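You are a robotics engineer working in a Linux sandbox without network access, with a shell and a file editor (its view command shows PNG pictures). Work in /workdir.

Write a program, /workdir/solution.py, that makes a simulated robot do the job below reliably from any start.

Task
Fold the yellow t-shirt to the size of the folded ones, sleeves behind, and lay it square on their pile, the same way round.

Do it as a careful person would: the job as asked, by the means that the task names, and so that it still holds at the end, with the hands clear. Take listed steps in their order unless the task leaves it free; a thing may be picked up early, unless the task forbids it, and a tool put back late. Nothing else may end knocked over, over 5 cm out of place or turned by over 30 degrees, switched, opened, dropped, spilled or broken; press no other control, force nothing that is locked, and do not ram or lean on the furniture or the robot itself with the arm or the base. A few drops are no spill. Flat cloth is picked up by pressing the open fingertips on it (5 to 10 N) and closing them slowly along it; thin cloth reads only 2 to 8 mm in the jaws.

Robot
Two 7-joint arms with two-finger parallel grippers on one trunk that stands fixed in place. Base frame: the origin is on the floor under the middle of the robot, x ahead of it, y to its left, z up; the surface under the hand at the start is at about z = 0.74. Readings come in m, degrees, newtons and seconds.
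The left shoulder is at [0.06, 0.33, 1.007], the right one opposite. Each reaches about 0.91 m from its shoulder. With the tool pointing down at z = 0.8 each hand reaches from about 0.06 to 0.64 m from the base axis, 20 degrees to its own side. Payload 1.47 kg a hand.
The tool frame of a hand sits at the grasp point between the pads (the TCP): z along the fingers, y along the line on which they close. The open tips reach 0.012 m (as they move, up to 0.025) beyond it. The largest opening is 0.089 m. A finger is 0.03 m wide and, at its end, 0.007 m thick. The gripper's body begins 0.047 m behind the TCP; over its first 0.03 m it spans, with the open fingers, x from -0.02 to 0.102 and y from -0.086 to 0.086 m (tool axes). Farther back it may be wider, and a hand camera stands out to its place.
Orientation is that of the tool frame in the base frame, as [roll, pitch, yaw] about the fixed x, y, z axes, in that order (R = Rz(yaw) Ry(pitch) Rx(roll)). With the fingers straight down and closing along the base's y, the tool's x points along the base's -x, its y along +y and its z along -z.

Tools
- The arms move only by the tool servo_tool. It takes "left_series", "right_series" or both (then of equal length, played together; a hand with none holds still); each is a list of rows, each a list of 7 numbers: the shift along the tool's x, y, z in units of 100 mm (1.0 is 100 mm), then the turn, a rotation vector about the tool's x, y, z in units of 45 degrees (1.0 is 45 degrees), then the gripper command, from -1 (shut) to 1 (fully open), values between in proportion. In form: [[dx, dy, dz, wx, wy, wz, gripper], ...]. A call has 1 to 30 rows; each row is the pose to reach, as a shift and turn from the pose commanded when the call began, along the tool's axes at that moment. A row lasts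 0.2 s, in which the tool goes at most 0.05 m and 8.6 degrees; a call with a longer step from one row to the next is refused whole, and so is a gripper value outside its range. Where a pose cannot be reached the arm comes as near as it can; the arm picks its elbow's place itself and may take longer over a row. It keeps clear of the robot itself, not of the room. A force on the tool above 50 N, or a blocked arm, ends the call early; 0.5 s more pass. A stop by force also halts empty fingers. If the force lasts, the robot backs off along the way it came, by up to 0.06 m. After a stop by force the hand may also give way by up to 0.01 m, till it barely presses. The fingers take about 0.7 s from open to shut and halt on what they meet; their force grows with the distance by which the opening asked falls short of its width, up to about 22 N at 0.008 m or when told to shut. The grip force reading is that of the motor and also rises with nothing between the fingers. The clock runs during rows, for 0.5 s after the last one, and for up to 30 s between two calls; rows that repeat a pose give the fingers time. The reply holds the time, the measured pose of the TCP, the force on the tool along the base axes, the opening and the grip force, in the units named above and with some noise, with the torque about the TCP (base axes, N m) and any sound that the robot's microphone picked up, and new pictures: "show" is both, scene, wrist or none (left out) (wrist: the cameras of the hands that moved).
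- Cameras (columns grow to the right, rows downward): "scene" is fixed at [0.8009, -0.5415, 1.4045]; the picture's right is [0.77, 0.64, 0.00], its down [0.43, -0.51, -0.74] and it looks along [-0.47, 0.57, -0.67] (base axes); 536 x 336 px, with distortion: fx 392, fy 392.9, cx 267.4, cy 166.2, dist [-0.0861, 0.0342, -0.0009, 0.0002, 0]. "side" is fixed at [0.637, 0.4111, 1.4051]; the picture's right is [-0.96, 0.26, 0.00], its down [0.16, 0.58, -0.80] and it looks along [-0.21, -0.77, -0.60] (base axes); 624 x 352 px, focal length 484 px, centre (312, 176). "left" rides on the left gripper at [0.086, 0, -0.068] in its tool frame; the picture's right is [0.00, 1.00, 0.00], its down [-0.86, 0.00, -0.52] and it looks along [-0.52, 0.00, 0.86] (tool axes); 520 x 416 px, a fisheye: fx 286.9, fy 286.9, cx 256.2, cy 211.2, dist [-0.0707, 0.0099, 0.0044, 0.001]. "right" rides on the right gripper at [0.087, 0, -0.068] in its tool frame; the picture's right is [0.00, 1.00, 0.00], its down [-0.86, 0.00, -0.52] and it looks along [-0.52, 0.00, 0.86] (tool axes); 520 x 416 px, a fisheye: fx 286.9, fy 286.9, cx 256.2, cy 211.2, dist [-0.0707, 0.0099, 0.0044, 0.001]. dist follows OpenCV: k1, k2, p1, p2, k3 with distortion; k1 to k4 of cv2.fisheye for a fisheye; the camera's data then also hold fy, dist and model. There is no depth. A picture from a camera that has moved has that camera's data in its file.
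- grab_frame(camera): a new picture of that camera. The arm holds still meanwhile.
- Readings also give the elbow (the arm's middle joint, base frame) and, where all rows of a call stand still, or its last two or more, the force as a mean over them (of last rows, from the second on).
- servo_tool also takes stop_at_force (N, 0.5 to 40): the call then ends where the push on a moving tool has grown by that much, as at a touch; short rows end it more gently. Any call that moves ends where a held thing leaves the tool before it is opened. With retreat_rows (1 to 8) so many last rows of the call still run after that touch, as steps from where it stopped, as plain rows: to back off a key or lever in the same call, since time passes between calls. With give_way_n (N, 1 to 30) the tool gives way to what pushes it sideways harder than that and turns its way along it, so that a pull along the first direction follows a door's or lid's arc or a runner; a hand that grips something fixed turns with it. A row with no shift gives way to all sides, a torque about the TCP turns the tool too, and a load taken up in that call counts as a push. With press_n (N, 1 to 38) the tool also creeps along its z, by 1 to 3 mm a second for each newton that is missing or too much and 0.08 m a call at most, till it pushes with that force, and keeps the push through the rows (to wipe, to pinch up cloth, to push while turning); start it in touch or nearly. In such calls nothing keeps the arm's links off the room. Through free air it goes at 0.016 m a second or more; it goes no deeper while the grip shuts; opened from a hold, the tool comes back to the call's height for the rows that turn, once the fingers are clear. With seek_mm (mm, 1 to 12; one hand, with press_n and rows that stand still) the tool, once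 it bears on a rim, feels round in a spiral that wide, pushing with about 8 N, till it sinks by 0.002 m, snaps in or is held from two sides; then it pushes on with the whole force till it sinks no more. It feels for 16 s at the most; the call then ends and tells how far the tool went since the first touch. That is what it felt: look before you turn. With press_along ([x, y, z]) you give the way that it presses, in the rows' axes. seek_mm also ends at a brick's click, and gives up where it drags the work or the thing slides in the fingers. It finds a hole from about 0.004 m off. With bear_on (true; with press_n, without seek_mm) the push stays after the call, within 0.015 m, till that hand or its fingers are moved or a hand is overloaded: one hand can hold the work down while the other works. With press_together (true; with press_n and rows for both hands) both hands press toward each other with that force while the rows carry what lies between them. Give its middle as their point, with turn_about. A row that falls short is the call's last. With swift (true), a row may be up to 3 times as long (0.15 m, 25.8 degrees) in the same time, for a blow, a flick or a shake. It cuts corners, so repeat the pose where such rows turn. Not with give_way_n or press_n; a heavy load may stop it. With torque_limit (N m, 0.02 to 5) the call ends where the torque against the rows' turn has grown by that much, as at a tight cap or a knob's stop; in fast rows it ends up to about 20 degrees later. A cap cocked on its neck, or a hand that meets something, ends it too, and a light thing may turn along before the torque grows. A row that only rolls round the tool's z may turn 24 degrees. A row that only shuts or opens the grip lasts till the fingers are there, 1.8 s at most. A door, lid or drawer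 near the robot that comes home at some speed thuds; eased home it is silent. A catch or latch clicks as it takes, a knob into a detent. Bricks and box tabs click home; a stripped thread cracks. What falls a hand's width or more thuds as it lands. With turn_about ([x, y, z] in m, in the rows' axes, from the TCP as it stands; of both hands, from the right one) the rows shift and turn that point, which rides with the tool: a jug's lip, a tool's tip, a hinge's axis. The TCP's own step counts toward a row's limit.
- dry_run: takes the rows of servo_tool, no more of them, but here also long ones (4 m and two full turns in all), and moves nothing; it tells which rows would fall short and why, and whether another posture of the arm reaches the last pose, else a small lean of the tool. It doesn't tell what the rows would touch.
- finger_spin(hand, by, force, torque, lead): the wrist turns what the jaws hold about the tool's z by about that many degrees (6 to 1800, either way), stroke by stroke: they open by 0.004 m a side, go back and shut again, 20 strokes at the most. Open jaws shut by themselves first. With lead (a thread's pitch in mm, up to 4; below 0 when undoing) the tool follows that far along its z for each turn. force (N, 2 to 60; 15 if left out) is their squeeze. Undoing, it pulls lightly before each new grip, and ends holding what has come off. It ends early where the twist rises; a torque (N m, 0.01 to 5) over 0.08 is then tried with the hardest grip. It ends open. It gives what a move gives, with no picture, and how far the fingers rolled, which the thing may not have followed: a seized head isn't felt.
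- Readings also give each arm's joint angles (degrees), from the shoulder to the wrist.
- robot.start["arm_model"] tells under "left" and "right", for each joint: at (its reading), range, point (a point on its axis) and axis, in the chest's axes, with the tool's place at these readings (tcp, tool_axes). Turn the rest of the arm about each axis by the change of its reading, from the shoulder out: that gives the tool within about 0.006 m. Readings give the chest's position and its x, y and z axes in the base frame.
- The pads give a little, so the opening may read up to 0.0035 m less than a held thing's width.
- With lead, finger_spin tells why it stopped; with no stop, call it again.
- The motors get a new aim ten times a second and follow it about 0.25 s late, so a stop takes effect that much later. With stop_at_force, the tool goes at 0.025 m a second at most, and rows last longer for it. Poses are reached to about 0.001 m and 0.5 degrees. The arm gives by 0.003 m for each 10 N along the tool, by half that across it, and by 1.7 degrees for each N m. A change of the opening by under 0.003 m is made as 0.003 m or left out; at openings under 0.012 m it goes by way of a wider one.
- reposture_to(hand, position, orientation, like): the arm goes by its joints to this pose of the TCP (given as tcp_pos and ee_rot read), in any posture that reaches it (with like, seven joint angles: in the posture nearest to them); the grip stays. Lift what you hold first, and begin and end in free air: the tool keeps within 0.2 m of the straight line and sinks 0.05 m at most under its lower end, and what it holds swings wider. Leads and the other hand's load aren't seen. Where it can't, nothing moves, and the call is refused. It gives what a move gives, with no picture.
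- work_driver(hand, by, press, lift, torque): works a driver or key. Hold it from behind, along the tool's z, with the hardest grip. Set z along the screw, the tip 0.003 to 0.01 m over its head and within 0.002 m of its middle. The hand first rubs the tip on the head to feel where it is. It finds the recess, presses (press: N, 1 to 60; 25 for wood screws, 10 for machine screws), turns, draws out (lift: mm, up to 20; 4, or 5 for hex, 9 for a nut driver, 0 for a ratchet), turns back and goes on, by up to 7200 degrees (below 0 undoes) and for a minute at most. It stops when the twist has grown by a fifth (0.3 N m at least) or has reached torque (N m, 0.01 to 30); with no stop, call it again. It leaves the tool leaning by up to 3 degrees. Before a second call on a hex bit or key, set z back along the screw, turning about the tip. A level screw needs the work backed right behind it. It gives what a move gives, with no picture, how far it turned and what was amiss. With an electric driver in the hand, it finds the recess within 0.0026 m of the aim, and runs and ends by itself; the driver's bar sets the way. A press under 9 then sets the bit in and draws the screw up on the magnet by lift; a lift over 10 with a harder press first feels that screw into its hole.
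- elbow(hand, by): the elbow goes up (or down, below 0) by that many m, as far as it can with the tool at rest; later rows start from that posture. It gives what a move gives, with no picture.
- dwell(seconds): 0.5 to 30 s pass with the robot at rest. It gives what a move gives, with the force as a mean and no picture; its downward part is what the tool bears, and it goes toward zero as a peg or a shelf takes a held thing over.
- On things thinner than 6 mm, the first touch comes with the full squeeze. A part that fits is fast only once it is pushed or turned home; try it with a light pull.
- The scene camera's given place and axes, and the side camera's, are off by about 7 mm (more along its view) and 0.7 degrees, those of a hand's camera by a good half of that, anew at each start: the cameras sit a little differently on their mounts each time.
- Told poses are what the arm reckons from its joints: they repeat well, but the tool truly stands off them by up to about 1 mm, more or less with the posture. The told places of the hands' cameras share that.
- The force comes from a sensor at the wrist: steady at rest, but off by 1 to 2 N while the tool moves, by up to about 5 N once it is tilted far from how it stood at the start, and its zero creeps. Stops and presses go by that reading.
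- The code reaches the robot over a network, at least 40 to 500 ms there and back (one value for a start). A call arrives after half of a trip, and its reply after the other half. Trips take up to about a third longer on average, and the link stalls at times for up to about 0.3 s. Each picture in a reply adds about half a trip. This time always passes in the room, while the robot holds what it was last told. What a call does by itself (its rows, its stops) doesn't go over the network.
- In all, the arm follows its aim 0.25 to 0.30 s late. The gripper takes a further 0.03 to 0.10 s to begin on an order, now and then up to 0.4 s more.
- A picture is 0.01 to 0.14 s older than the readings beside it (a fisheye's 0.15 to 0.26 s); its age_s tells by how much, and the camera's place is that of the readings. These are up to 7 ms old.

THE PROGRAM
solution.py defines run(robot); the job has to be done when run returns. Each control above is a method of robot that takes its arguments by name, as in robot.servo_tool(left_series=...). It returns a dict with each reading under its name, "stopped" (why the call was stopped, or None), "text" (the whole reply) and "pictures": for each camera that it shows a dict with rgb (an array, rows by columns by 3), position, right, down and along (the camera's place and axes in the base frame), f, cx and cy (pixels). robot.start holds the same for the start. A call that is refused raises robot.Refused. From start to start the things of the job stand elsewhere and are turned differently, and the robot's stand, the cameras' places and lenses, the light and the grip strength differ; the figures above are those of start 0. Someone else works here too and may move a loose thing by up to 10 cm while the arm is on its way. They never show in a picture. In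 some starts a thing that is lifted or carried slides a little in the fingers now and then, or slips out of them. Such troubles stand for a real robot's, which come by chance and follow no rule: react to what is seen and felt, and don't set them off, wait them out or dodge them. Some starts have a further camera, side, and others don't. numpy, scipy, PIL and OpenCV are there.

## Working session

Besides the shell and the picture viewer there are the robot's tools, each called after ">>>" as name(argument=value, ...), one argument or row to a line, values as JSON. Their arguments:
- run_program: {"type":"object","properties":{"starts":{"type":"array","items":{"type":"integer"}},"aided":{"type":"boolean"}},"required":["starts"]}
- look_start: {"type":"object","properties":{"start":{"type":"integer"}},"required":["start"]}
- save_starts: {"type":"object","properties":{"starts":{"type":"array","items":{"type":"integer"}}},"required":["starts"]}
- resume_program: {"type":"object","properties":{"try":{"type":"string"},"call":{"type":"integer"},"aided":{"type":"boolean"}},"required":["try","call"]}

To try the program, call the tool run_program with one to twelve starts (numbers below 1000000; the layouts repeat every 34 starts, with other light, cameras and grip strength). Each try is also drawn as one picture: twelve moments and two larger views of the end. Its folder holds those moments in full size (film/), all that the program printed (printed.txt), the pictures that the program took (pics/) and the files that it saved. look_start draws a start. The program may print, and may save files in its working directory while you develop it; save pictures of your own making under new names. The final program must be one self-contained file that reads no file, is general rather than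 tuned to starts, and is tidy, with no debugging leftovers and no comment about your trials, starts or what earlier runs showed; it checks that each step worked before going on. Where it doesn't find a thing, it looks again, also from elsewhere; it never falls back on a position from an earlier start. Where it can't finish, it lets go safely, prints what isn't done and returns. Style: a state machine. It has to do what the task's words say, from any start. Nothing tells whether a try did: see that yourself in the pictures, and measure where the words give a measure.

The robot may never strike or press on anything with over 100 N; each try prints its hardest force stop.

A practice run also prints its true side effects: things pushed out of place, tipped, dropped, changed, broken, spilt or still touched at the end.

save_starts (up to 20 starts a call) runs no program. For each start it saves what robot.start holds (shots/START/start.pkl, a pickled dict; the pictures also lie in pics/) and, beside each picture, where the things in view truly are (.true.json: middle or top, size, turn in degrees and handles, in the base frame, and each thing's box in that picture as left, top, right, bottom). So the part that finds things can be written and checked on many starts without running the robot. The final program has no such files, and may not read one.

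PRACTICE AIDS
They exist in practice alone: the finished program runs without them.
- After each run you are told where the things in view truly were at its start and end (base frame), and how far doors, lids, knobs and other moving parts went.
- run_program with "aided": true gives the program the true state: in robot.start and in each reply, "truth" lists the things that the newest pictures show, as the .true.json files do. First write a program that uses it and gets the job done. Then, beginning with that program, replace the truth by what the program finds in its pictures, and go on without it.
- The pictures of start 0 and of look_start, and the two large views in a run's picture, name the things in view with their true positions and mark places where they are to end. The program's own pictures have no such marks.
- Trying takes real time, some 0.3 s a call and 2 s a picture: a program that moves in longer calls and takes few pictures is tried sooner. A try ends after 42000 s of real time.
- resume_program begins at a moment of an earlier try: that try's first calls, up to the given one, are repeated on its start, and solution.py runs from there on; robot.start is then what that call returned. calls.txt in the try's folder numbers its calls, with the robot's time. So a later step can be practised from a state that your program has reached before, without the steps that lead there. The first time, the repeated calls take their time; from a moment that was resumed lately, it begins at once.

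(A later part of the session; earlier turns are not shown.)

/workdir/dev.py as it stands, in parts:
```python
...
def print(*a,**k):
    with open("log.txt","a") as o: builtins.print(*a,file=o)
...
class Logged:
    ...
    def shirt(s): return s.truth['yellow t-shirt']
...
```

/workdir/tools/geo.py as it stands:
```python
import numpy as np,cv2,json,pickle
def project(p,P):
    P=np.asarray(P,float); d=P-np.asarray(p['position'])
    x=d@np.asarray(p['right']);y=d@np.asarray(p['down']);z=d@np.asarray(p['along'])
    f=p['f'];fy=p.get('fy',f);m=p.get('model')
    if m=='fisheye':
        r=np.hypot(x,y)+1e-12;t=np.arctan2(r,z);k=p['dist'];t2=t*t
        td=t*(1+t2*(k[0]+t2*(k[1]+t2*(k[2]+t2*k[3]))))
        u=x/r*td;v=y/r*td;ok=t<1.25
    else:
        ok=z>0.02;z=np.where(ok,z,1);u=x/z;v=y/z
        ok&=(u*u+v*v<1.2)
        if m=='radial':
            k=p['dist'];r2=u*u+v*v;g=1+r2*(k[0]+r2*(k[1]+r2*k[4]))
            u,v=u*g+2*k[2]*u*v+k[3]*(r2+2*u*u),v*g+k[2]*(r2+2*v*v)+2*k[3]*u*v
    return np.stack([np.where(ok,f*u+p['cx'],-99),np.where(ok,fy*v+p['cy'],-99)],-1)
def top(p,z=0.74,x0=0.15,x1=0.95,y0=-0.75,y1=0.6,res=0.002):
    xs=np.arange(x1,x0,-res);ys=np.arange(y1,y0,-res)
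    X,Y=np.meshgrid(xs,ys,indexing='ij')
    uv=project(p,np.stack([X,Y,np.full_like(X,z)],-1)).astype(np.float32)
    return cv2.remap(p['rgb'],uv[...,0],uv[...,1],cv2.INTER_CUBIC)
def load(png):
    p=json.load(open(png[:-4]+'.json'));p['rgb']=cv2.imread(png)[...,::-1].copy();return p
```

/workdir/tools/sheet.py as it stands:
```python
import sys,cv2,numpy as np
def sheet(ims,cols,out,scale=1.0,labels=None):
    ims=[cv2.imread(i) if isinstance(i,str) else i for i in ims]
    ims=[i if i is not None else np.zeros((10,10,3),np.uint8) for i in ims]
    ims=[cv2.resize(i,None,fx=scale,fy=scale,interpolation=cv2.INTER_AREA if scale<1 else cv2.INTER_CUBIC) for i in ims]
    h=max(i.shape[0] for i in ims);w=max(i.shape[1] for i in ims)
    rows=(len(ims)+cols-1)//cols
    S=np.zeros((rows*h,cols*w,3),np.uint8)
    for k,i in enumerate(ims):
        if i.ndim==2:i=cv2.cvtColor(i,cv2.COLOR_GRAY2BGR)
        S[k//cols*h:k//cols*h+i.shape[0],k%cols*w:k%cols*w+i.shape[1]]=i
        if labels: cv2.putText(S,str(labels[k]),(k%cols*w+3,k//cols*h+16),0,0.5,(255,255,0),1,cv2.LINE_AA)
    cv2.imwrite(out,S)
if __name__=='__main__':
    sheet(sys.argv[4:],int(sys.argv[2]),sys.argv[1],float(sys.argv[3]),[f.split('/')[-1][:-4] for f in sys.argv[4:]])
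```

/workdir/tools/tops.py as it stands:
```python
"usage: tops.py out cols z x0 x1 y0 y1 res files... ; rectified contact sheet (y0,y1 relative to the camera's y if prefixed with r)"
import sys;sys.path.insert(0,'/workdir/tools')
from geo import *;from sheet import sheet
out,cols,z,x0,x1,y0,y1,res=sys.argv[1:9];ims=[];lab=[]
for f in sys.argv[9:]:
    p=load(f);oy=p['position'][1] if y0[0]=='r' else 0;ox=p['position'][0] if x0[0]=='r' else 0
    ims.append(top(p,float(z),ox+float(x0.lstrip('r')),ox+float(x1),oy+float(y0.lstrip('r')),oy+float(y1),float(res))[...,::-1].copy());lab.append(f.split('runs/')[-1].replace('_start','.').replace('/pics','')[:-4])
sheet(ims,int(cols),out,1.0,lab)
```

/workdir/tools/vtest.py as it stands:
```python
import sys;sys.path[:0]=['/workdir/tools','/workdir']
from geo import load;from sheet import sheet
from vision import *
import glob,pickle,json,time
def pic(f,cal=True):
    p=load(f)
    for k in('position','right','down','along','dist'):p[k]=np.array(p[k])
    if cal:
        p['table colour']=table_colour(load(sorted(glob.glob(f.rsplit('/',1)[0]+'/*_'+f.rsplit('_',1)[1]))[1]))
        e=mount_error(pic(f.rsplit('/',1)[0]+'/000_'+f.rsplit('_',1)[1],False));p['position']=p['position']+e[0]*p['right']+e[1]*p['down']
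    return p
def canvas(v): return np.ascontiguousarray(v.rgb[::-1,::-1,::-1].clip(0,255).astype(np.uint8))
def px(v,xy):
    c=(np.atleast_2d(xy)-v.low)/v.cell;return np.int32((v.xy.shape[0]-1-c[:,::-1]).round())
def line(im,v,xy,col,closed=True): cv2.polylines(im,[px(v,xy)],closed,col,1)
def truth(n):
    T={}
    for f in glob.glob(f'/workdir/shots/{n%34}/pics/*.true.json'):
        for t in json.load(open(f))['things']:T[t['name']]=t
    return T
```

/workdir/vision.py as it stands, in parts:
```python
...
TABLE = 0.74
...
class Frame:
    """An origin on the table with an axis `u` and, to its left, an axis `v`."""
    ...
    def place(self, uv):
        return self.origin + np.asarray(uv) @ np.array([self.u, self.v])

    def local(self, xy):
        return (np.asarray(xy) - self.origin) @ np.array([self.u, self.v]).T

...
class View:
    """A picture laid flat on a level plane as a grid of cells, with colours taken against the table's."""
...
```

```bash
cd /workdir; for n in 1 33 14 23 17 31 20; do echo == $n; grep -E "^(assess|taut|TROUBLE)" runs/007_start$n/log.txt | cut -c1-170; ls runs/007_start$n/pics | grep png | tr '\n' ' ' | sed 's/.png//g'; echo; done
```

```text
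== 1
assess fit 0.2 [ 0.751 -0.339] -228 print False hem None area 0.0345
taut 0.273
assess fit 0.38 [ 0.211 -0.101] 8 print True hem (array([ 0.601, -0.137]), -198) area 0.0886
taut 0.31
assess fit 0.64 [ 0.323 -0.109] 3 print False hem (array([ 0.307, -0.109]), -2) area 0.1299
taut 0.297
assess fit 0.57 [ 0.309 -0.101] 3 print False hem (array([ 0.315, -0.099]), 0) area 0.1115
taut 0.322
assess fit 0.53 [ 0.33  -0.102] -1 print False hem (array([ 0.308, -0.087]), -3) area 0.1358
taut 0.315
assess fit 0.53 [ 0.333 -0.121] 11 print False hem (array([ 0.313, -0.102]), -1) area 0.1353
taut 0.314
assess fit 0.49 [ 0.298 -0.08 ] -1 print False hem (array([ 0.303, -0.093]), -2) area 0.117
taut 0.315
assess fit 0.54 [ 0.329 -0.125] 11 print False hem (array([ 0.307, -0.099]), 0) area 0.1375
taut 0.32
assess fit 0.54 [ 0.336 -0.125] 10 print False hem (array([ 0.31 , -0.106]), 0) area 0.138
000_left 000_right 000_scene 000_side 004_left 004_right 005_left 005_right 006_left 006_right 008_left 009_left 009_right 012_left 012_right 013_left 013_right 014_left 014_right 017_left 017_right 017_scene 021_left 021_right 023_left 023_right 025_left 025_right 027_left 027_right 030_left 030_right 030_scene 034_left 034_right 036_left 036_right 038_left 038_right 039_left 039_right 042_left 042_right 042_scene 048_left 048_right 051_left 051_right 052_left 052_right 053_left 053_right 056_left 056_right 056_scene 060_left 060_right 062_left 062_right 063_left 063_right 066_left 066_right 069_left 069_right 069_scene 072_left 072_right 075_left 075_right 076_left 076_right 078_left 078_right 081_left 081_right 081_scene 087_left 087_right 089_left 089_right 090_left 090_right 092_left 092_right 095_left 095_right 095_scene 098_left 098_right 100_left 100_right 102_left 102_right 104_left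 104_right 106_left 106_right 106_scene 109_left 109_right 
== 33
assess fit 0.2 [0.632 0.107] 171 print False hem None area 0.0343
taut 0.284
assess fit 0.41 [ 0.651 -0.019] 167 print True hem (array([ 0.647, -0.013]), -192) area 0.0897
taut 0.3
assess fit 0.59 [ 0.358 -0.018] 7 print False hem (array([ 0.358, -0.018]), 7) area 0.1369
taut 0.307
assess fit 0.59 [0.345 0.017] 0 print False hem (array([ 0.347, -0.   ]), 1) area 0.1237
TROUBLE lay_by_hem: the pinch caught too little cloth
assess fit 0.59 [0.344 0.016] 1 print False hem (array([0.356, 0.003]), 1) area 0.1242
taut 0.304
assess fit 0.56 [0.368 0.019] -1 print False hem (array([0.349, 0.004]), 1) area 0.1385
TROUBLE lay_by_hem: stopped in row 4 (left hand): the force on the tool passed its limit at 59 N (the readings are from after the stop); the commanded pose is now the mea
assess fit 0.56 [0.348 0.019] 1 print False hem (array([ 0.34, -0.  ]), 6) area 0.1386
taut 0.326
assess fit 0.55 [0.377 0.016] -4 print False hem (array([0.352, 0.003]), -1) area 0.1401
taut 0.309
assess fit 0.55 [0.37  0.017] -4 print False hem (array([0.348, 0.003]), -1) area 0.14
000_left 000_right 000_scene 000_side 004_left 004_right 005_left 005_right 006_left 006_right 008_left 009_left 011_left 011_right 013_left 013_right 015_left 015_right 018_left 018_right 018_scene 022_left 022_right 024_left 024_right 026_left 026_right 027_left 027_right 030_left 030_right 030_scene 034_left 034_right 036_left 036_right 038_left 038_right 040_left 040_right 043_left 043_right 043_scene 049_left 049_right 052_left 052_right 053_left 053_right 055_left 055_right 057_left 057_right 060_left 060_right 061_left 061_right 064_left 064_right 067_left 067_right 067_scene 071_left 071_right 073_left 073_right 074_left 074_right 077_left 077_right 079_left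 079_right 082_left 082_right 083_left 083_right 085_left 085_right 088_left 088_right 088_scene 093_left 093_right 095_left 095_right 096_left 096_right 099_left 099_right 101_left 101_right 101_scene 104_left 104_right 
== 14
assess fit 0.2 [0.538 0.018] -178 print False hem None area 0.0354
taut 0.29
assess fit 0.48 [ 0.279 -0.013] -4 print True hem (array([ 0.623, -0.072]), -203) area 0.106
taut 0.322
assess fit 0.56 [ 0.324 -0.022] -1 print False hem (array([ 0.297, -0.041]), 1) area 0.1388
taut 0.335
assess fit 0.63 [ 0.339 -0.031] -1 print False hem (array([ 0.339, -0.031]), -1) area 0.139
taut 0.328
assess fit 0.57 [ 0.344 -0.02 ] -3 print False hem (array([ 0.31 , -0.041]), 2) area 0.1459
taut 0.329
assess fit 0.56 [ 0.34  -0.023] -2 print False hem (array([ 0.309, -0.048]), 2) area 0.1439
TROUBLE lay_by_hem: stopped in row 4 (left hand): the force on the tool passed its limit at 55 N (the readings are from after the stop); the commanded pose is now the mea
assess fit 0.55 [ 0.335 -0.022] -2 print False hem (array([ 0.304, -0.048]), 2) area 0.1455
taut 0.334
assess fit 0.54 [ 0.339 -0.011] -2 print False hem (array([ 0.307, -0.039]), 2) area 0.145
TROUBLE lay_by_hem: stopped in row 4 (right hand): the force on the tool passed its limit at 66 N (the readings are from after the stop); the commanded pose is now the me
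assess fit 0.54 [ 0.336 -0.011] -2 print False hem (array([ 0.304, -0.038]), 0) area 0.1453
000_left 000_right 000_scene 000_side 004_left 004_right 005_left 005_right 006_left 006_right 008_left 009_left 009_right 012_left 012_right 013_left 013_right 014_left 014_right 017_left 017_right 017_scene 021_left 021_right 023_left 023_right 025_left 025_right 027_left 027_right 030_left 030_right 030_scene 035_left 035_right 037_left 037_right 039_left 039_right 041_left 041_right 045_left 045_right 045_scene 049_left 049_right 051_left 051_right 052_left 052_right 055_left 055_right 058_left 058_right 058_scene 062_left 062_right 064_left 064_right 065_left 065_right 068_left 068_right 071_left 071_right 071_scene 076_left 076_right 078_left 078_right 080_left 080_right 082_left 082_right 085_left 085_right 087_left 087_right 088_left 088_right 090_left 090_right 093_left 093_right 093_scene 096_left 096_right 099_left 099_right 100_left 100_right 102_left 102_right 104_left 104_right 
== 23
assess fit 0.2 [0.579 0.045] -181 print False hem None area 0.0337
taut 0.29
assess fit 0.5 [ 0.62  -0.088] 158 print True hem (array([ 0.615, -0.077]), -202) area 0.1021
taut 0.31
assess fit 0.62 [ 0.312 -0.027] 0 print False hem (array([ 0.289, -0.035]), 0) area 0.138
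TROUBLE lay_by_hem: stopped in row 4 (left hand): the held thing left the tool; the commanded pose is now the measured one
assess fit 0.34 [ 0.825 -0.016] 183 print False hem None area 0.0455
taut 0.496
assess fit 0.56 [ 0.21  -0.179] 40 print False hem (array([ 0.21 , -0.179]), 40) area 0.0981
TROUBLE lay_by_hem: a corner of the hem is not there
assess fit 0.57 [ 0.21  -0.179] 39 print False hem (array([ 0.21 , -0.179]), 39) area 0.0983
TROUBLE lay_by_hem: a corner of the hem is not there
assess fit 0.57 [ 0.211 -0.178] 39 print False hem (array([ 0.211, -0.178]), 39) area 0.0983
TROUBLE lay_by_hem: a corner of the hem is not there
assess fit 0.57 [ 0.21  -0.179] 39 print False hem (array([ 0.21 , -0.179]), 39) area 0.0983
TROUBLE lay_by_hem: a corner of the hem is not there
assess fit 0.57 [ 0.211 -0.178] 39 print False hem (array([ 0.211, -0.178]), 39) area 0.0982
TROUBLE lay_by_hem: a corner of the hem is not there
assess fit 0.56 [ 0.21 -0.18] 40 print False hem (array([ 0.21, -0.18]), 40) area 0.0982
000_left 000_right 000_scene 000_side 004_left 004_right 005_left 005_right 006_left 006_right 008_left 009_left 011_left 011_right 013_left 013_right 014_left 014_right 017_left 017_right 017_scene 021_left 021_right 022_right 024_left 024_right 026_left 026_right 028_left 028_right 031_left 031_right 031_scene 035_left 035_right 037_left 037_right 039_left 039_right 041_left 041_right 048_right 050_left 050_right 052_left 052_right 053_left 053_right 056_left 056_right 056_scene 060_left 060_right 061_right 062_right 064_right 065_right 066_right 067_right 
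== 17
assess fit 0.2 [ 0.495 -0.031] -297 print False hem None area 0.034
taut 0.285
assess fit 0.38 [ 0.409 -0.22 ] 78 print True hem (array([ 0.611, -0.001]), -193) area 0.0878
TROUBLE lay_by_hem: the pinch caught too little cloth
assess fit 0.43 [ 0.618 -0.002] 163 print True hem (array([0.613, 0.   ]), -194) area 0.0887
TROUBLE lay_by_hem: the pinch caught too little cloth
assess fit 0.43 [ 0.623 -0.004] 163 print True hem (array([ 0.617, -0.001]), -194) area 0.0907
taut 0.319
assess fit 0.65 [0.318 0.012] 4 print False hem (array([ 0.295, -0.004]), 5) area 0.1373
taut 0.326
assess fit 0.65 [0.345 0.014] -3 print False hem (array([0.318, 0.012]), -2) area 0.1383
TROUBLE lay_by_hem: the pinch caught too little cloth
assess fit 0.62 [0.35  0.011] -4 print False hem (array([0.319, 0.003]), -2) area 0.1414
taut 0.324
assess fit 0.58 [0.338 0.032] -3 print False hem (array([0.309, 0.015]), 0) area 0.1419
taut 0.342
assess fit 0.61 [ 0.332 -0.007] 6 print False hem (array([0.318, 0.004]), 2) area 0.1362
000_left 000_right 000_scene 000_side 004_left 004_right 005_left 005_right 006_left 006_right 008_left 009_left 011_left 011_right 013_left 013_right 014_left 014_right 017_left 017_right 017_scene 021_left 021_right 023_left 023_right 024_left 024_right 027_left 027_right 030_left 030_right 032_left 032_right 033_left 033_right 036_left 036_right 038_left 038_right 041_left 041_right 042_left 042_right 045_left 045_right 047_left 047_right 047_scene 051_left 051_right 054_left 054_right 055_left 055_right 058_left 058_right 061_left 061_right 061_scene 065_left 065_right 067_left 067_right 068_left 068_right 070_left 070_right 072_left 072_right 075_left 075_right 076_left 076_right 078_left 078_right 081_left 081_right 081_scene 084_left 084_right 086_left 086_right 088_left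 088_right 090_left 090_right 093_left 093_right 093_scene 096_left 096_right 
== 31
assess fit 0.2 [ 0.579 -0.235] -152 print False hem None area 0.0343
taut 0.262
assess fit 0.5 [ 0.616 -0.266] 156 print True hem (array([ 0.615, -0.254]), -203) area 0.1051
TROUBLE lay_by_hem: the pinch caught too little cloth
assess fit 0.45 [ 0.422 -0.423] 86 print True hem (array([ 0.61, -0.25]), -203) area 0.1037
TROUBLE lay_by_hem: the pinch caught too little cloth
assess fit 0.44 [ 0.425 -0.424] 87 print True hem (array([ 0.601, -0.246]), -205) area 0.1019
TROUBLE lay_by_hem: the pinch caught too little cloth
assess fit 0.44 [ 0.429 -0.424] 89 print True hem (array([ 0.593, -0.242]), -208) area 0.1002
TROUBLE lay_by_hem: the pinch caught too little cloth
assess fit 0.44 [ 0.433 -0.425] 90 print True hem (array([ 0.587, -0.241]), -208) area 0.0979
taut 0.315
assess fit 0.72 [ 0.313 -0.201] -1 print False hem (array([ 0.3  , -0.215]), -3) area 0.1404
taut 0.318
assess fit 0.57 [ 0.496 -0.366] 85 print False hem (array([ 0.483, -0.386]), 82) area 0.1395
TROUBLE lay_by_hem: the arms cannot take the shirt up by these corners
assess fit 0.57 [ 0.497 -0.366] 85 print False hem (array([ 0.48 , -0.385]), 82) area 0.1398
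000_left 000_right 000_scene 000_side 004_left 004_right 005_left 005_right 006_left 006_right 008_left 009_left 009_right 011_left 011_right 013_left 013_right 014_left 014_right 017_left 017_right 017_scene 021_left 021_right 023_left 023_right 025_left 025_right 027_left 027_right 030_left 030_right 032_left 032_right 034_left 034_right 036_left 036_right 039_left 039_right 041_left 041_right 043_left 043_right 045_left 045_right 048_left 048_right 050_left 050_right 052_left 052_right 054_left 054_right 057_left 057_right 059_left 059_right 061_left 061_right 063_left 063_right 066_left 066_right 066_scene 070_left 070_right 072_left 072_right 073_left 073_right 076_left 076_right 079_left 079_right 079_scene 083_left 083_right 109_right 
== 20
assess fit 0.2 [ 0.759 -0.278] -238 print False hem None area 0.0343
taut 0.279
assess fit 0.38 [ 0.428 -0.166] 80 print True hem None area 0.0825
taut 0.46
TROUBLE spread: stopped in row 17 (left hand): the force on the tool passed its limit at 53 N (the readings are from after the stop); the commanded pose is now the measur
assess fit 0.31 [ 0.244 -0.174] 35 print True hem (array([ 0.442, -0.22 ]), -239) area 0.0767
TROUBLE lay_by_hem: the pinch caught too little cloth
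assess fit 0.33 [ 0.244 -0.17 ] 36 print True hem (array([ 0.43 , -0.214]), -239) area 0.0763
taut 0.31
assess fit 0.68 [ 0.323 -0.038] 1 print False hem (array([ 0.322, -0.047]), 0) area 0.1236
taut 0.312
assess fit 0.53 [ 0.291 -0.049] 1 print False hem (array([ 0.303, -0.05 ]), -2) area 0.1181
taut 0.309
assess fit 0.54 [ 0.323 -0.066] 9 print False hem (array([ 0.307, -0.051]), -2) area 0.1362
taut 0.321
assess fit 0.55 [ 0.322 -0.068] 11 print False hem (array([ 0.299, -0.058]), 3) area 0.1363
taut 0.313
assess fit 0.54 [ 0.306 -0.034] -1 print False hem (array([ 0.305, -0.047]), -1) area 0.1187
taut 0.307
assess fit 0.55 [ 0.33  -0.043] -1 print False hem (array([ 0.301, -0.059]), 0) area 0.1374
000_left 000_right 000_scene 000_side 004_left 004_right 005_left 005_right 006_left 006_right 008_left 009_left 009_right 011_left 011_right 013_left 013_right 014_left 014_right 017_left 017_right 017_scene 021_left 021_right 023_left 023_right 024_left 024_right 026_left 026_right 029_left 029_right 029_scene 033_left 033_right 034_right 036_left 036_right 038_left 038_right 040_left 040_right 043_left 043_right 045_left 045_right 047_left 047_right 049_left 049_right 052_left 052_right 052_scene 056_left 056_right 058_left 058_right 060_left 060_right 062_left 062_right 065_left 065_right 065_scene 071_left 071_right 073_left 073_right 075_left 075_right 077_left 077_right 080_left 080_right 080_scene 083_left 083_right 086_left 086_right 087_left 087_right 089_left 089_right 092_left 092_right 092_scene 095_left 095_right 097_left 097_right 099_left 099_right 101_left 101_right 103_left 103_right 103_scene 108_left 108_right 111_left 111_right 112_left 112_right 114_left 114_right 117_left 117_right 117_scene 120_left 120_right 
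```

```bash
cd /workdir; cat > tools/looks.py <<'E'
"looks.py run_dir... : prints the pictures taken from over the shirt (camera looking along -x slightly, high)"
import sys,glob,json,numpy as np
def looks(d,zmin=1.0):
    out=[]
    for f in sorted(glob.glob(d+'/pics/*_left.json')+glob.glob(d+'/pics/*_right.json')):
        p=json.load(open(f));a=np.array(p['along']);pos=np.array(p['position'])
        if int(f.split('/')[-1][:3])>8 and pos[2]>zmin and abs(a[1])<.03 and -.47<a[0]<-.2 and pos[0]>.41 and abs(p['right'][1]+1)<.01: out.append(f[:-5]+'.png')
    return out
if __name__=='__main__':
    for d in sys.argv[1:]: print(*looks(d))
E
python tools/looks.py runs/007_start{1,33,14,23,17,31,20} | sed 's/runs.007_start[0-9]*.pics.//g'
```

```text
009_right.png 021_right.png 034_right.png 048_right.png 060_right.png 072_right.png 087_right.png 098_right.png 109_right.png
009_left.png 022_left.png 034_left.png 049_left.png 057_left.png 071_left.png 079_left.png 093_left.png 104_left.png
009_right.png 021_right.png 035_right.png 049_right.png 062_right.png 076_right.png 085_right.png 096_right.png 104_right.png
009_left.png 021_right.png 022_right.png 035_right.png 048_right.png 060_right.png 061_right.png 062_right.png 064_right.png 065_right.png 066_right.png 067_right.png
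009_left.png 021_left.png 030_left.png 038_left.png 051_left.png 065_left.png 072_right.png 084_left.png 096_left.png
009_right.png 021_right.png 030_right.png 039_right.png 048_right.png 057_right.png 070_right.png 083_right.png 109_right.png
009_right.png 021_right.png 033_right.png 034_right.png 043_right.png 056_right.png 071_right.png 083_right.png 095_right.png 108_right.png 120_right.png
```

```bash
cd /workdir; python tools/tops.py v/a.png 4 .742 r-0.27 0.33 r-0.29 0.29 0.0015 runs/007_start1/pics/{021,034,048,060}_right.png runs/007_start14/pics/{021,035,049,062}_right.png runs/007_start33/pics/{022,034,049,071}_left.png
```

```text
(no output)
```

View /workdir/v/a.png

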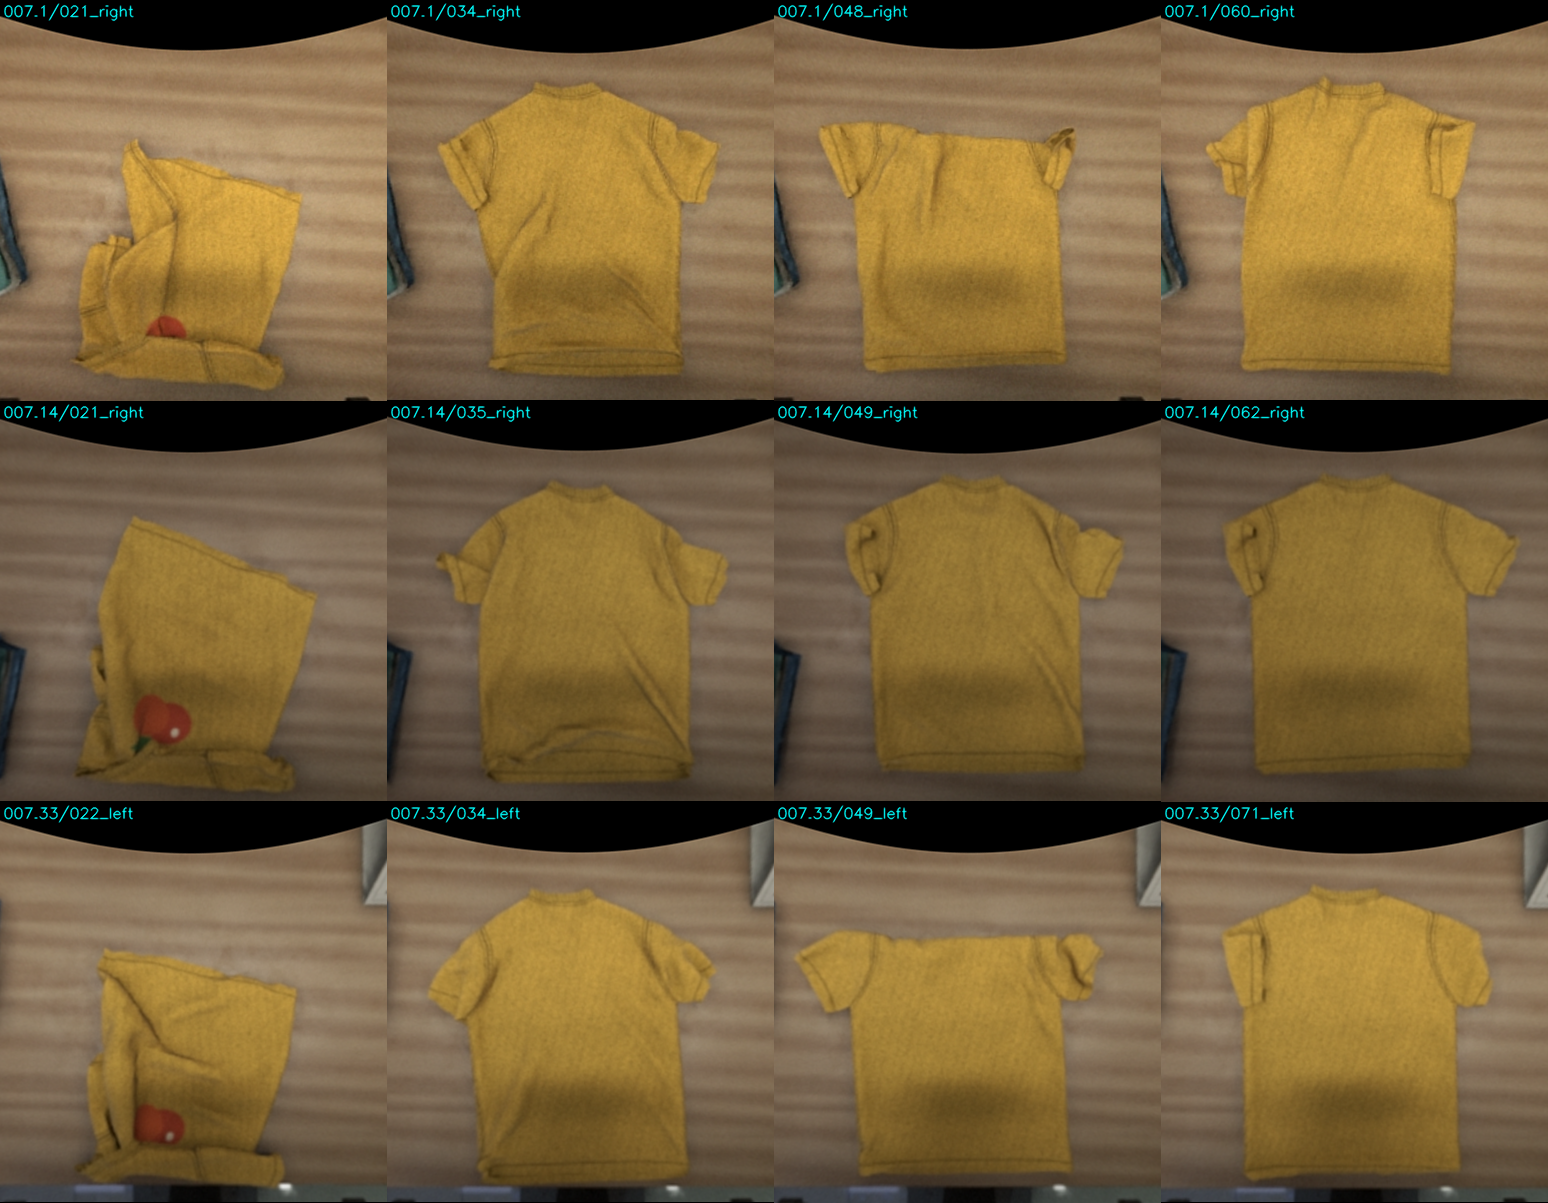

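```bash
cd /workdir; python tools/tops.py v/a.png 4 .742 r-0.27 0.27 r-0.29 0.29 0.0015 runs/007_start17/pics/{038,051,065,096}_left.png runs/007_start31/pics/{057,070}_right.png runs/007_start23/pics/{021,035}_right.png runs/007_start20/pics/{021,043,056,083}_right.png
```

```text
(no output)
```

View /workdir/v/a.png

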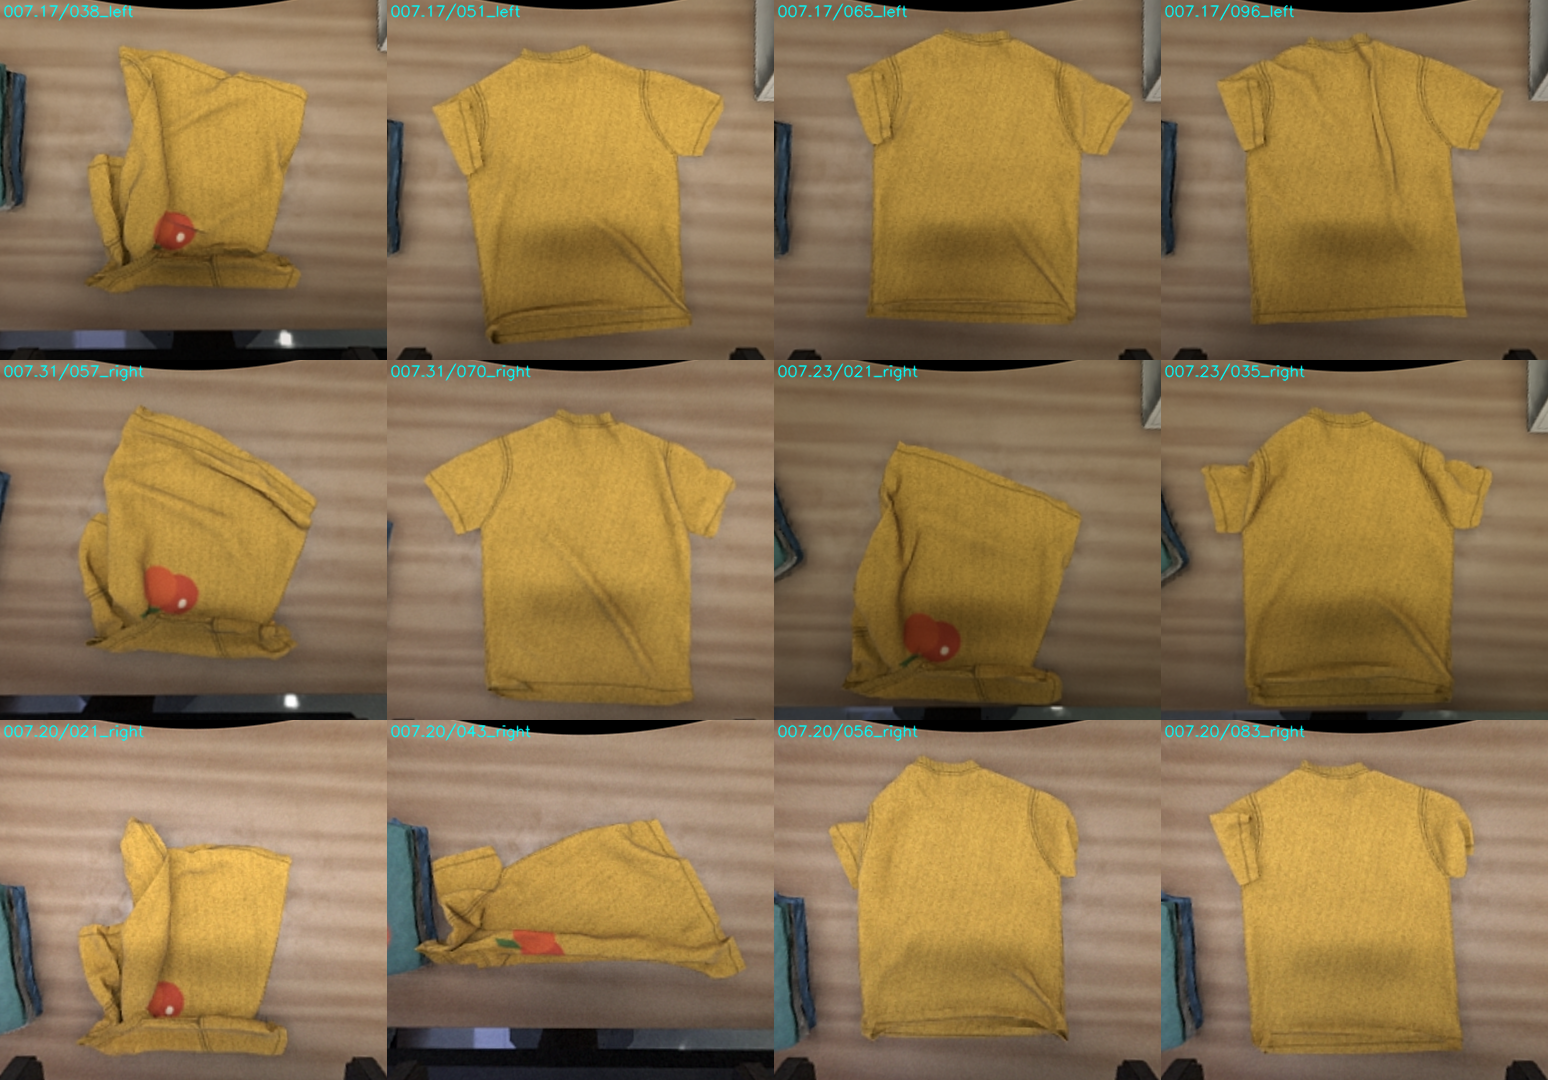

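```bash
cd /workdir; sed -n 55,66p runs/007_start14/calls.txt | cut -c1-600; tail -c 1500 runs/007_start14/printed.txt; tail -1 runs/007_start14/truth.jsonl; grep -n -B5 "too little" runs/007_start31/log.txt runs/007_start17/log.txt | grep -E "#|too" | cut -c1-175 | tail -32; grep -B8 "66 N (the" runs/007_start14/log.txt | cut -c1-200 | head -9
```

```text
55 140.4 s servo_tool
56 144.8 s servo_tool
57 146.7 s servo_tool
58 148.9 s servo_tool
59 149.7 s dry_run
60 152.5 s servo_tool
61 155.3 s servo_tool
62 156.6 s servo_tool
63 158.1 s servo_tool
64 161.2 s servo_tool
65 163.4 s servo_tool
66 164.2 s dry_run
{"call": 82, "clock": 200.5, "cams": ["right", "left"], "name": "yellow t-shirt", "centre": [0.53, -0.038, 0.744], "corners": [[0.666, 0.166, 0.746], [0.303, 0.112, 0.742], [0.307, -0.197, 0.749], [0.676, -0.213, 0.747]], "top_z": 0.771, "own_corners": [[0.307, -0.197, 0.749], [0.312, 0.108, 0.745], [0.667, 0.122, 0.758], [0.626, -0.22, 0.741]], "lies_open": 0.94, "neck": [0.732, -0.033, 0.742]}
runs/007_start31/log.txt-31-#20 [51.5|1147] l(0.667,-0.119,0.770) w39.5 F(0.4,0.4,3.7) r(0.560,-0.384,0.766) w39.5 F(-0.3,0.7,3.4)
runs/007_start31/log.txt-32-#21 [53.0|1180] l(0.649,-0.112,0.766) w0.0 F(0.7,-0.8,4.7) r(0.544,-0.377,0.766) w3.9 F(2.0,-0.4,6.3)
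runs/007_start31/log.txt:33:TROUBLE lay_by_hem: the pinch caught too little cloth
runs/007_start31/log.txt-40-#25 [61.6|1241] l(0.662,-0.117,0.870) w39.5 F(0.1,0.0,0.4) r(0.554,-0.383,0.865) w39.5 F(0.6,0.1,0.3)
runs/007_start31/log.txt-41-#26 [63.5|1268] l(0.661,-0.117,0.770) w39.5 F(0.1,0.4,2.8) r(0.556,-0.382,0.766) w40.0 F(0.4,0.1,0.6)
runs/007_start31/log.txt-42-#27 [64.6|1299] l(0.661,-0.117,0.770) w39.5 F(0.4,0.5,2.8) r(0.556,-0.383,0.765) w40.0 F(0.3,1.1,4.6)
runs/007_start31/log.txt-43-#28 [66.1|1332] l(0.643,-0.110,0.766) w1.7 F(0.7,-0.7,3.6) r(0.540,-0.376,0.766) w3.9 F(2.3,-0.8,7.9)
runs/007_start31/log.txt:44:TROUBLE lay_by_hem: the pinch caught too little cloth
runs/007_start31/log.txt-51-#32 [75.9|1392] l(0.660,-0.116,0.869) w39.5 F(0.2,0.1,0.3) r(0.539,-0.378,0.866) w39.5 F(0.4,0.3,-0.1)
runs/007_start31/log.txt-52-#33 [77.6|1414] l(0.660,-0.116,0.770) w39.5 F(-0.4,-0.6,2.7) r(0.540,-0.378,0.766) w40.0 F(0.6,0.3,0.6)
runs/007_start31/log.txt-53-#34 [78.7|1453] l(0.660,-0.116,0.770) w39.5 F(-0.4,-0.1,3.2) r(0.541,-0.378,0.766) w39.5 F(-0.6,-0.3,3.8)
runs/007_start31/log.txt-54-#35 [80.2|1493] l(0.643,-0.108,0.767) w0.0 F(1.1,-0.3,3.8) r(0.525,-0.370,0.766) w3.6 F(2.6,-0.6,7.5)
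runs/007_start31/log.txt:55:TROUBLE lay_by_hem: the pinch caught too little cloth
runs/007_start31/log.txt-62-#39 [89.9|1609] l(0.658,-0.113,0.870) w39.5 F(0.1,0.2,0.4) r(0.530,-0.374,0.866) w40.3 F(0.5,0.0,0.5)
runs/007_start31/log.txt-63-#40 [91.6|1642] l(0.657,-0.113,0.770) w39.5 F(-0.2,0.3,2.5) r(0.529,-0.373,0.766) w40.3 F(0.4,0.0,0.5)
runs/007_start31/log.txt-64-#41 [92.7|1668] l(0.657,-0.113,0.769) w40.0 F(-0.9,0.6,6.2) r(0.530,-0.374,0.765) w40.3 F(-0.5,0.2,3.8)
runs/007_start31/log.txt-65-#42 [94.3|1704] l(0.640,-0.105,0.767) w2.0 F(0.4,0.0,6.3) r(0.515,-0.365,0.766) w3.6 F(2.0,-1.1,7.5)
runs/007_start31/log.txt:66:TROUBLE lay_by_hem: the pinch caught too little cloth
runs/007_start17/log.txt-29-#18 [46.4|1100] l(0.638,0.127,0.872) w44.9 F(-0.2,0.2,0.3) r(0.583,-0.127,0.871) w44.4 F(-0.5,0.3,0.2)
runs/007_start17/log.txt-30-#19 [48.7|1134] l(0.639,0.125,0.771) w44.9 F(0.4,0.2,1.0) r(0.584,-0.129,0.772) w44.4 F(0.0,0.1,0.7)
runs/007_start17/log.txt-31-#20 [49.6|1152] l(0.640,0.125,0.771) w44.9 F(0.3,1.4,3.0) r(0.585,-0.129,0.771) w44.9 F(0.0,-2.0,3.7)
runs/007_start17/log.txt-32-#21 [51.1|1181] l(0.650,0.122,0.766) w3.3 F(-1.5,0.2,7.2) r(0.594,-0.129,0.765) w2.0 F(-2.7,0.3,8.3)
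runs/007_start17/log.txt:33:TROUBLE lay_by_hem: the pinch caught too little cloth
runs/007_start17/log.txt-40-#25 [58.4|1236] l(0.645,0.129,0.871) w44.9 F(-0.4,-0.2,0.5) r(0.581,-0.129,0.870) w45.5 F(-0.7,0.1,0.3)
runs/007_start17/log.txt-41-#26 [60.0|1254] l(0.645,0.128,0.771) w44.9 F(0.2,0.1,0.2) r(0.584,-0.129,0.772) w45.1 F(-0.6,0.5,0.5)
runs/007_start17/log.txt-42-#27 [60.9|1274] l(0.645,0.128,0.771) w44.9 F(-0.4,-1.0,2.5) r(0.584,-0.129,0.771) w45.5 F(-0.7,1.0,2.6)
runs/007_start17/log.txt-43-#28 [62.3|1310] l(0.655,0.127,0.766) w4.4 F(-2.3,1.9,9.8) r(0.593,-0.131,0.766) w2.0 F(-4.3,-0.7,8.2)
runs/007_start17/log.txt:44:TROUBLE lay_by_hem: the pinch caught too little cloth
runs/007_start17/log.txt-80-#53 [112.7|2207] l(0.322,0.156,0.872) w45.1 F(0.4,-0.2,0.3) r(0.312,-0.138,0.871) w45.5 F(0.5,-0.1,-0.1)
runs/007_start17/log.txt-81-#54 [115.2|2223] l(0.320,0.154,0.770) w47.3 F(-6.1,2.7,11.7) r(0.312,-0.137,0.772) w45.5 F(-0.3,-1.2,3.8)
runs/007_start17/log.txt-82-#55 [117.1|2269] l(0.313,0.154,0.768) w1.5 F(0.9,-0.2,1.6) r(0.307,-0.137,0.769) w2.9 F(0.7,0.0,1.4) left hand out of reach, approached as far as t
runs/007_start17/log.txt:83:TROUBLE lay_by_hem: the pinch caught too little cloth
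STATE assess
#75 [188.3|3792] l(0.271,0.500,1.130) w88.9 F(0.2,-0.1,-0.1) r(0.459,-0.030,1.156) w88.9 F(0.0,-0.3,-0.1) stops so far: 1, the hardest at 55 N
assess fit 0.54 [ 0.339 -0.011] -2 print False hem (array([ 0.307, -0.039]), 2) area 0.145
STATE lay_by_hem
lay [ 0.325 -0.03 ] 0.0 0.435 {'left': ([0.322, 0.122], 272, 270, [4.0, 0.0]), 'right': ([0.329, -0.19], -268, -270, [4.0, 0.0])}
#77 [191.0|3802] l(0.301,0.121,0.866) w39.5 F(0.0,0.0,-0.1) r(0.306,-0.191,0.866) w39.1 F(0.0,-0.1,-0.1) stops so far: 1, the hardest at 55 N
#78 [192.9|3823] l(0.301,0.120,0.766) w39.5 F(0.1,0.0,1.2) r(0.307,-0.190,0.766) w39.5 F(0.1,-0.9,0.1) stops so far: 1, the hardest at 55 N
#79 [194.2|3868] l(0.301,0.120,0.766) w39.9 F(-1.7,-2.5,7.0) r(0.307,-0.191,0.766) w39.5 F(-0.3,-1.1,5.4) stops so far: 1, the hardest at 55 N
#80 [195.8|3918] l(0.314,0.121,0.766) w2.3 F(-0.3,-0.4,2.8) r(0.320,-0.189,0.767) w3.0 F(-0.4,-0.6,2.5) stops so far: 2, the hardest at 66 N stopped in row 4 (right hand): the force on the tool passed
```

```bash
cd /workdir
cat > /tmp/t2.py <<'E'
import sys;sys.path[:0]=['/workdir/tools']
from vtest import *
from looks import looks
im=np.full((900,1000,3),255,np.uint8)
for f in '17/pics/096_left 14/pics/062_right 33/pics/071_left 1/pics/060_right 20/pics/083_right 31/pics/070_right 17/pics/065_left 14/pics/049_right 1/pics/098_right'.split():
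    p=pic('/workdir/runs/007_start'+f+'.png');v=View(p,TABLE+.004,p['position'][:2]);c=v.shirt()
    fr=Frame(c.centre,0)
    for _ in range(3):
        q=fr.local(c.outline);s=q[(q[:,0]>-.18)&(q[:,0]<0)]
        k=[np.polyfit(*s[g*s[:,1]>0].T,1) for g in(1,-1)]
        fr=Frame(fr.place([0,(k[0][1]+k[1][1])/2]),fr.angle+np.degrees(np.arctan((k[0][0]+k[1][0])/2)))
    q=fr.local(c.outline);top=np.median(q[(abs(q[:,1])<.03)&(q[:,0]>0),0]);bot=np.median(q[(abs(q[:,1])<.13)&(q[:,0]<-.1),0])
    q[:,0]-=bot
    print(f,round(top-bot,3),[round(np.ptp(q[abs(q[:,0]-u)<.004,1]),3) for u in(.02,.1,.2,.23)],[round(np.mean([q[(abs(q[:,1]-g*w)<.002),0].max() for g in(1,-1)]),3) for w in(.02,.045,.06,.09,.12,.14)])
    cv2.polylines(im,[np.int32(np.c_[500-q[:,1]*2000,880-q[:,0]*2000])],True,tuple(map(int,np.random.randint(0,200,3))))
cv2.imwrite('/workdir/v/a.png',cv2.resize(im,None,fx=.6,fy=.6,interpolation=cv2.INTER_AREA))
E
python /tmp/t2.py; python tools/tops.py v/b.png 3 .742 r-0.27 0.33 r-0.33 0.33 0.0015 runs/007_start23/pics/{048,060}_right.png runs/007_start20/pics/033_right.png; python tools/sheet.py v/a.png 1 1 v/a.png v/b.png
```

```text
17/pics/096_left 0.417 [np.float64(0.317), np.float64(0.315), np.float64(0.308), np.float64(0.306)] [np.float64(0.419), np.float64(0.422), np.float64(0.415), np.float64(0.402), np.float64(0.391), np.float64(0.384)]
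14/pics/062_right 0.434 [np.float64(0.322), np.float64(0.32), np.float64(0.318), np.float64(0.32)] [np.float64(0.435), np.float64(0.44), np.float64(0.431), np.float64(0.418), np.float64(0.405), np.float64(0.396)]
33/pics/071_left 0.422 [np.float64(0.324), np.float64(0.316), np.float64(0.316), np.float64(0.316)] [np.float64(0.422), np.float64(0.428), np.float64(0.417), np.float64(0.405), np.float64(0.393), np.float64(0.385)]
1/pics/060_right 0.425 [np.float64(0.31), np.float64(0.314), np.float64(0.316), np.float64(0.314)] [np.float64(0.425), np.float64(0.43), np.float64(0.419), np.float64(0.407), np.float64(0.394), np.float64(0.387)]
20/pics/083_right 0.43 [np.float64(0.31), np.float64(0.311), np.float64(0.311), np.float64(0.311)] [np.float64(0.43), np.float64(0.434), np.float64(0.424), np.float64(0.41), np.float64(0.398), np.float64(0.39)]
31/pics/070_right 0.43 [np.float64(0.304), np.float64(0.308), np.float64(0.308), np.float64(0.308)] [np.float64(0.431), np.float64(0.428), np.float64(0.42), np.float64(0.407), np.float64(0.395), np.float64(0.389)]
17/pics/065_left 0.431 [np.float64(0.311), np.float64(0.308), np.float64(0.308), np.float64(0.308)] [np.float64(0.432), np.float64(0.433), np.float64(0.426), np.float64(0.412), np.float64(0.397), np.float64(0.389)]
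14/pics/049_right 0.435 [np.float64(0.306), np.float64(0.308), np.float64(0.31), np.float64(0.31)] [np.float64(0.438), np.float64(0.438), np.float64(0.428), np.float64(0.414), np.float64(0.399), np.float64(0.389)]
1/pics/098_right 0.422 [np.float64(0.32), np.float64(0.32), np.float64(0.318), np.float64(0.316)] [np.float64(0.421), np.float64(0.428), np.float64(0.419), np.float64(0.409), np.float64(0.397), np.float64(0.388)]
```

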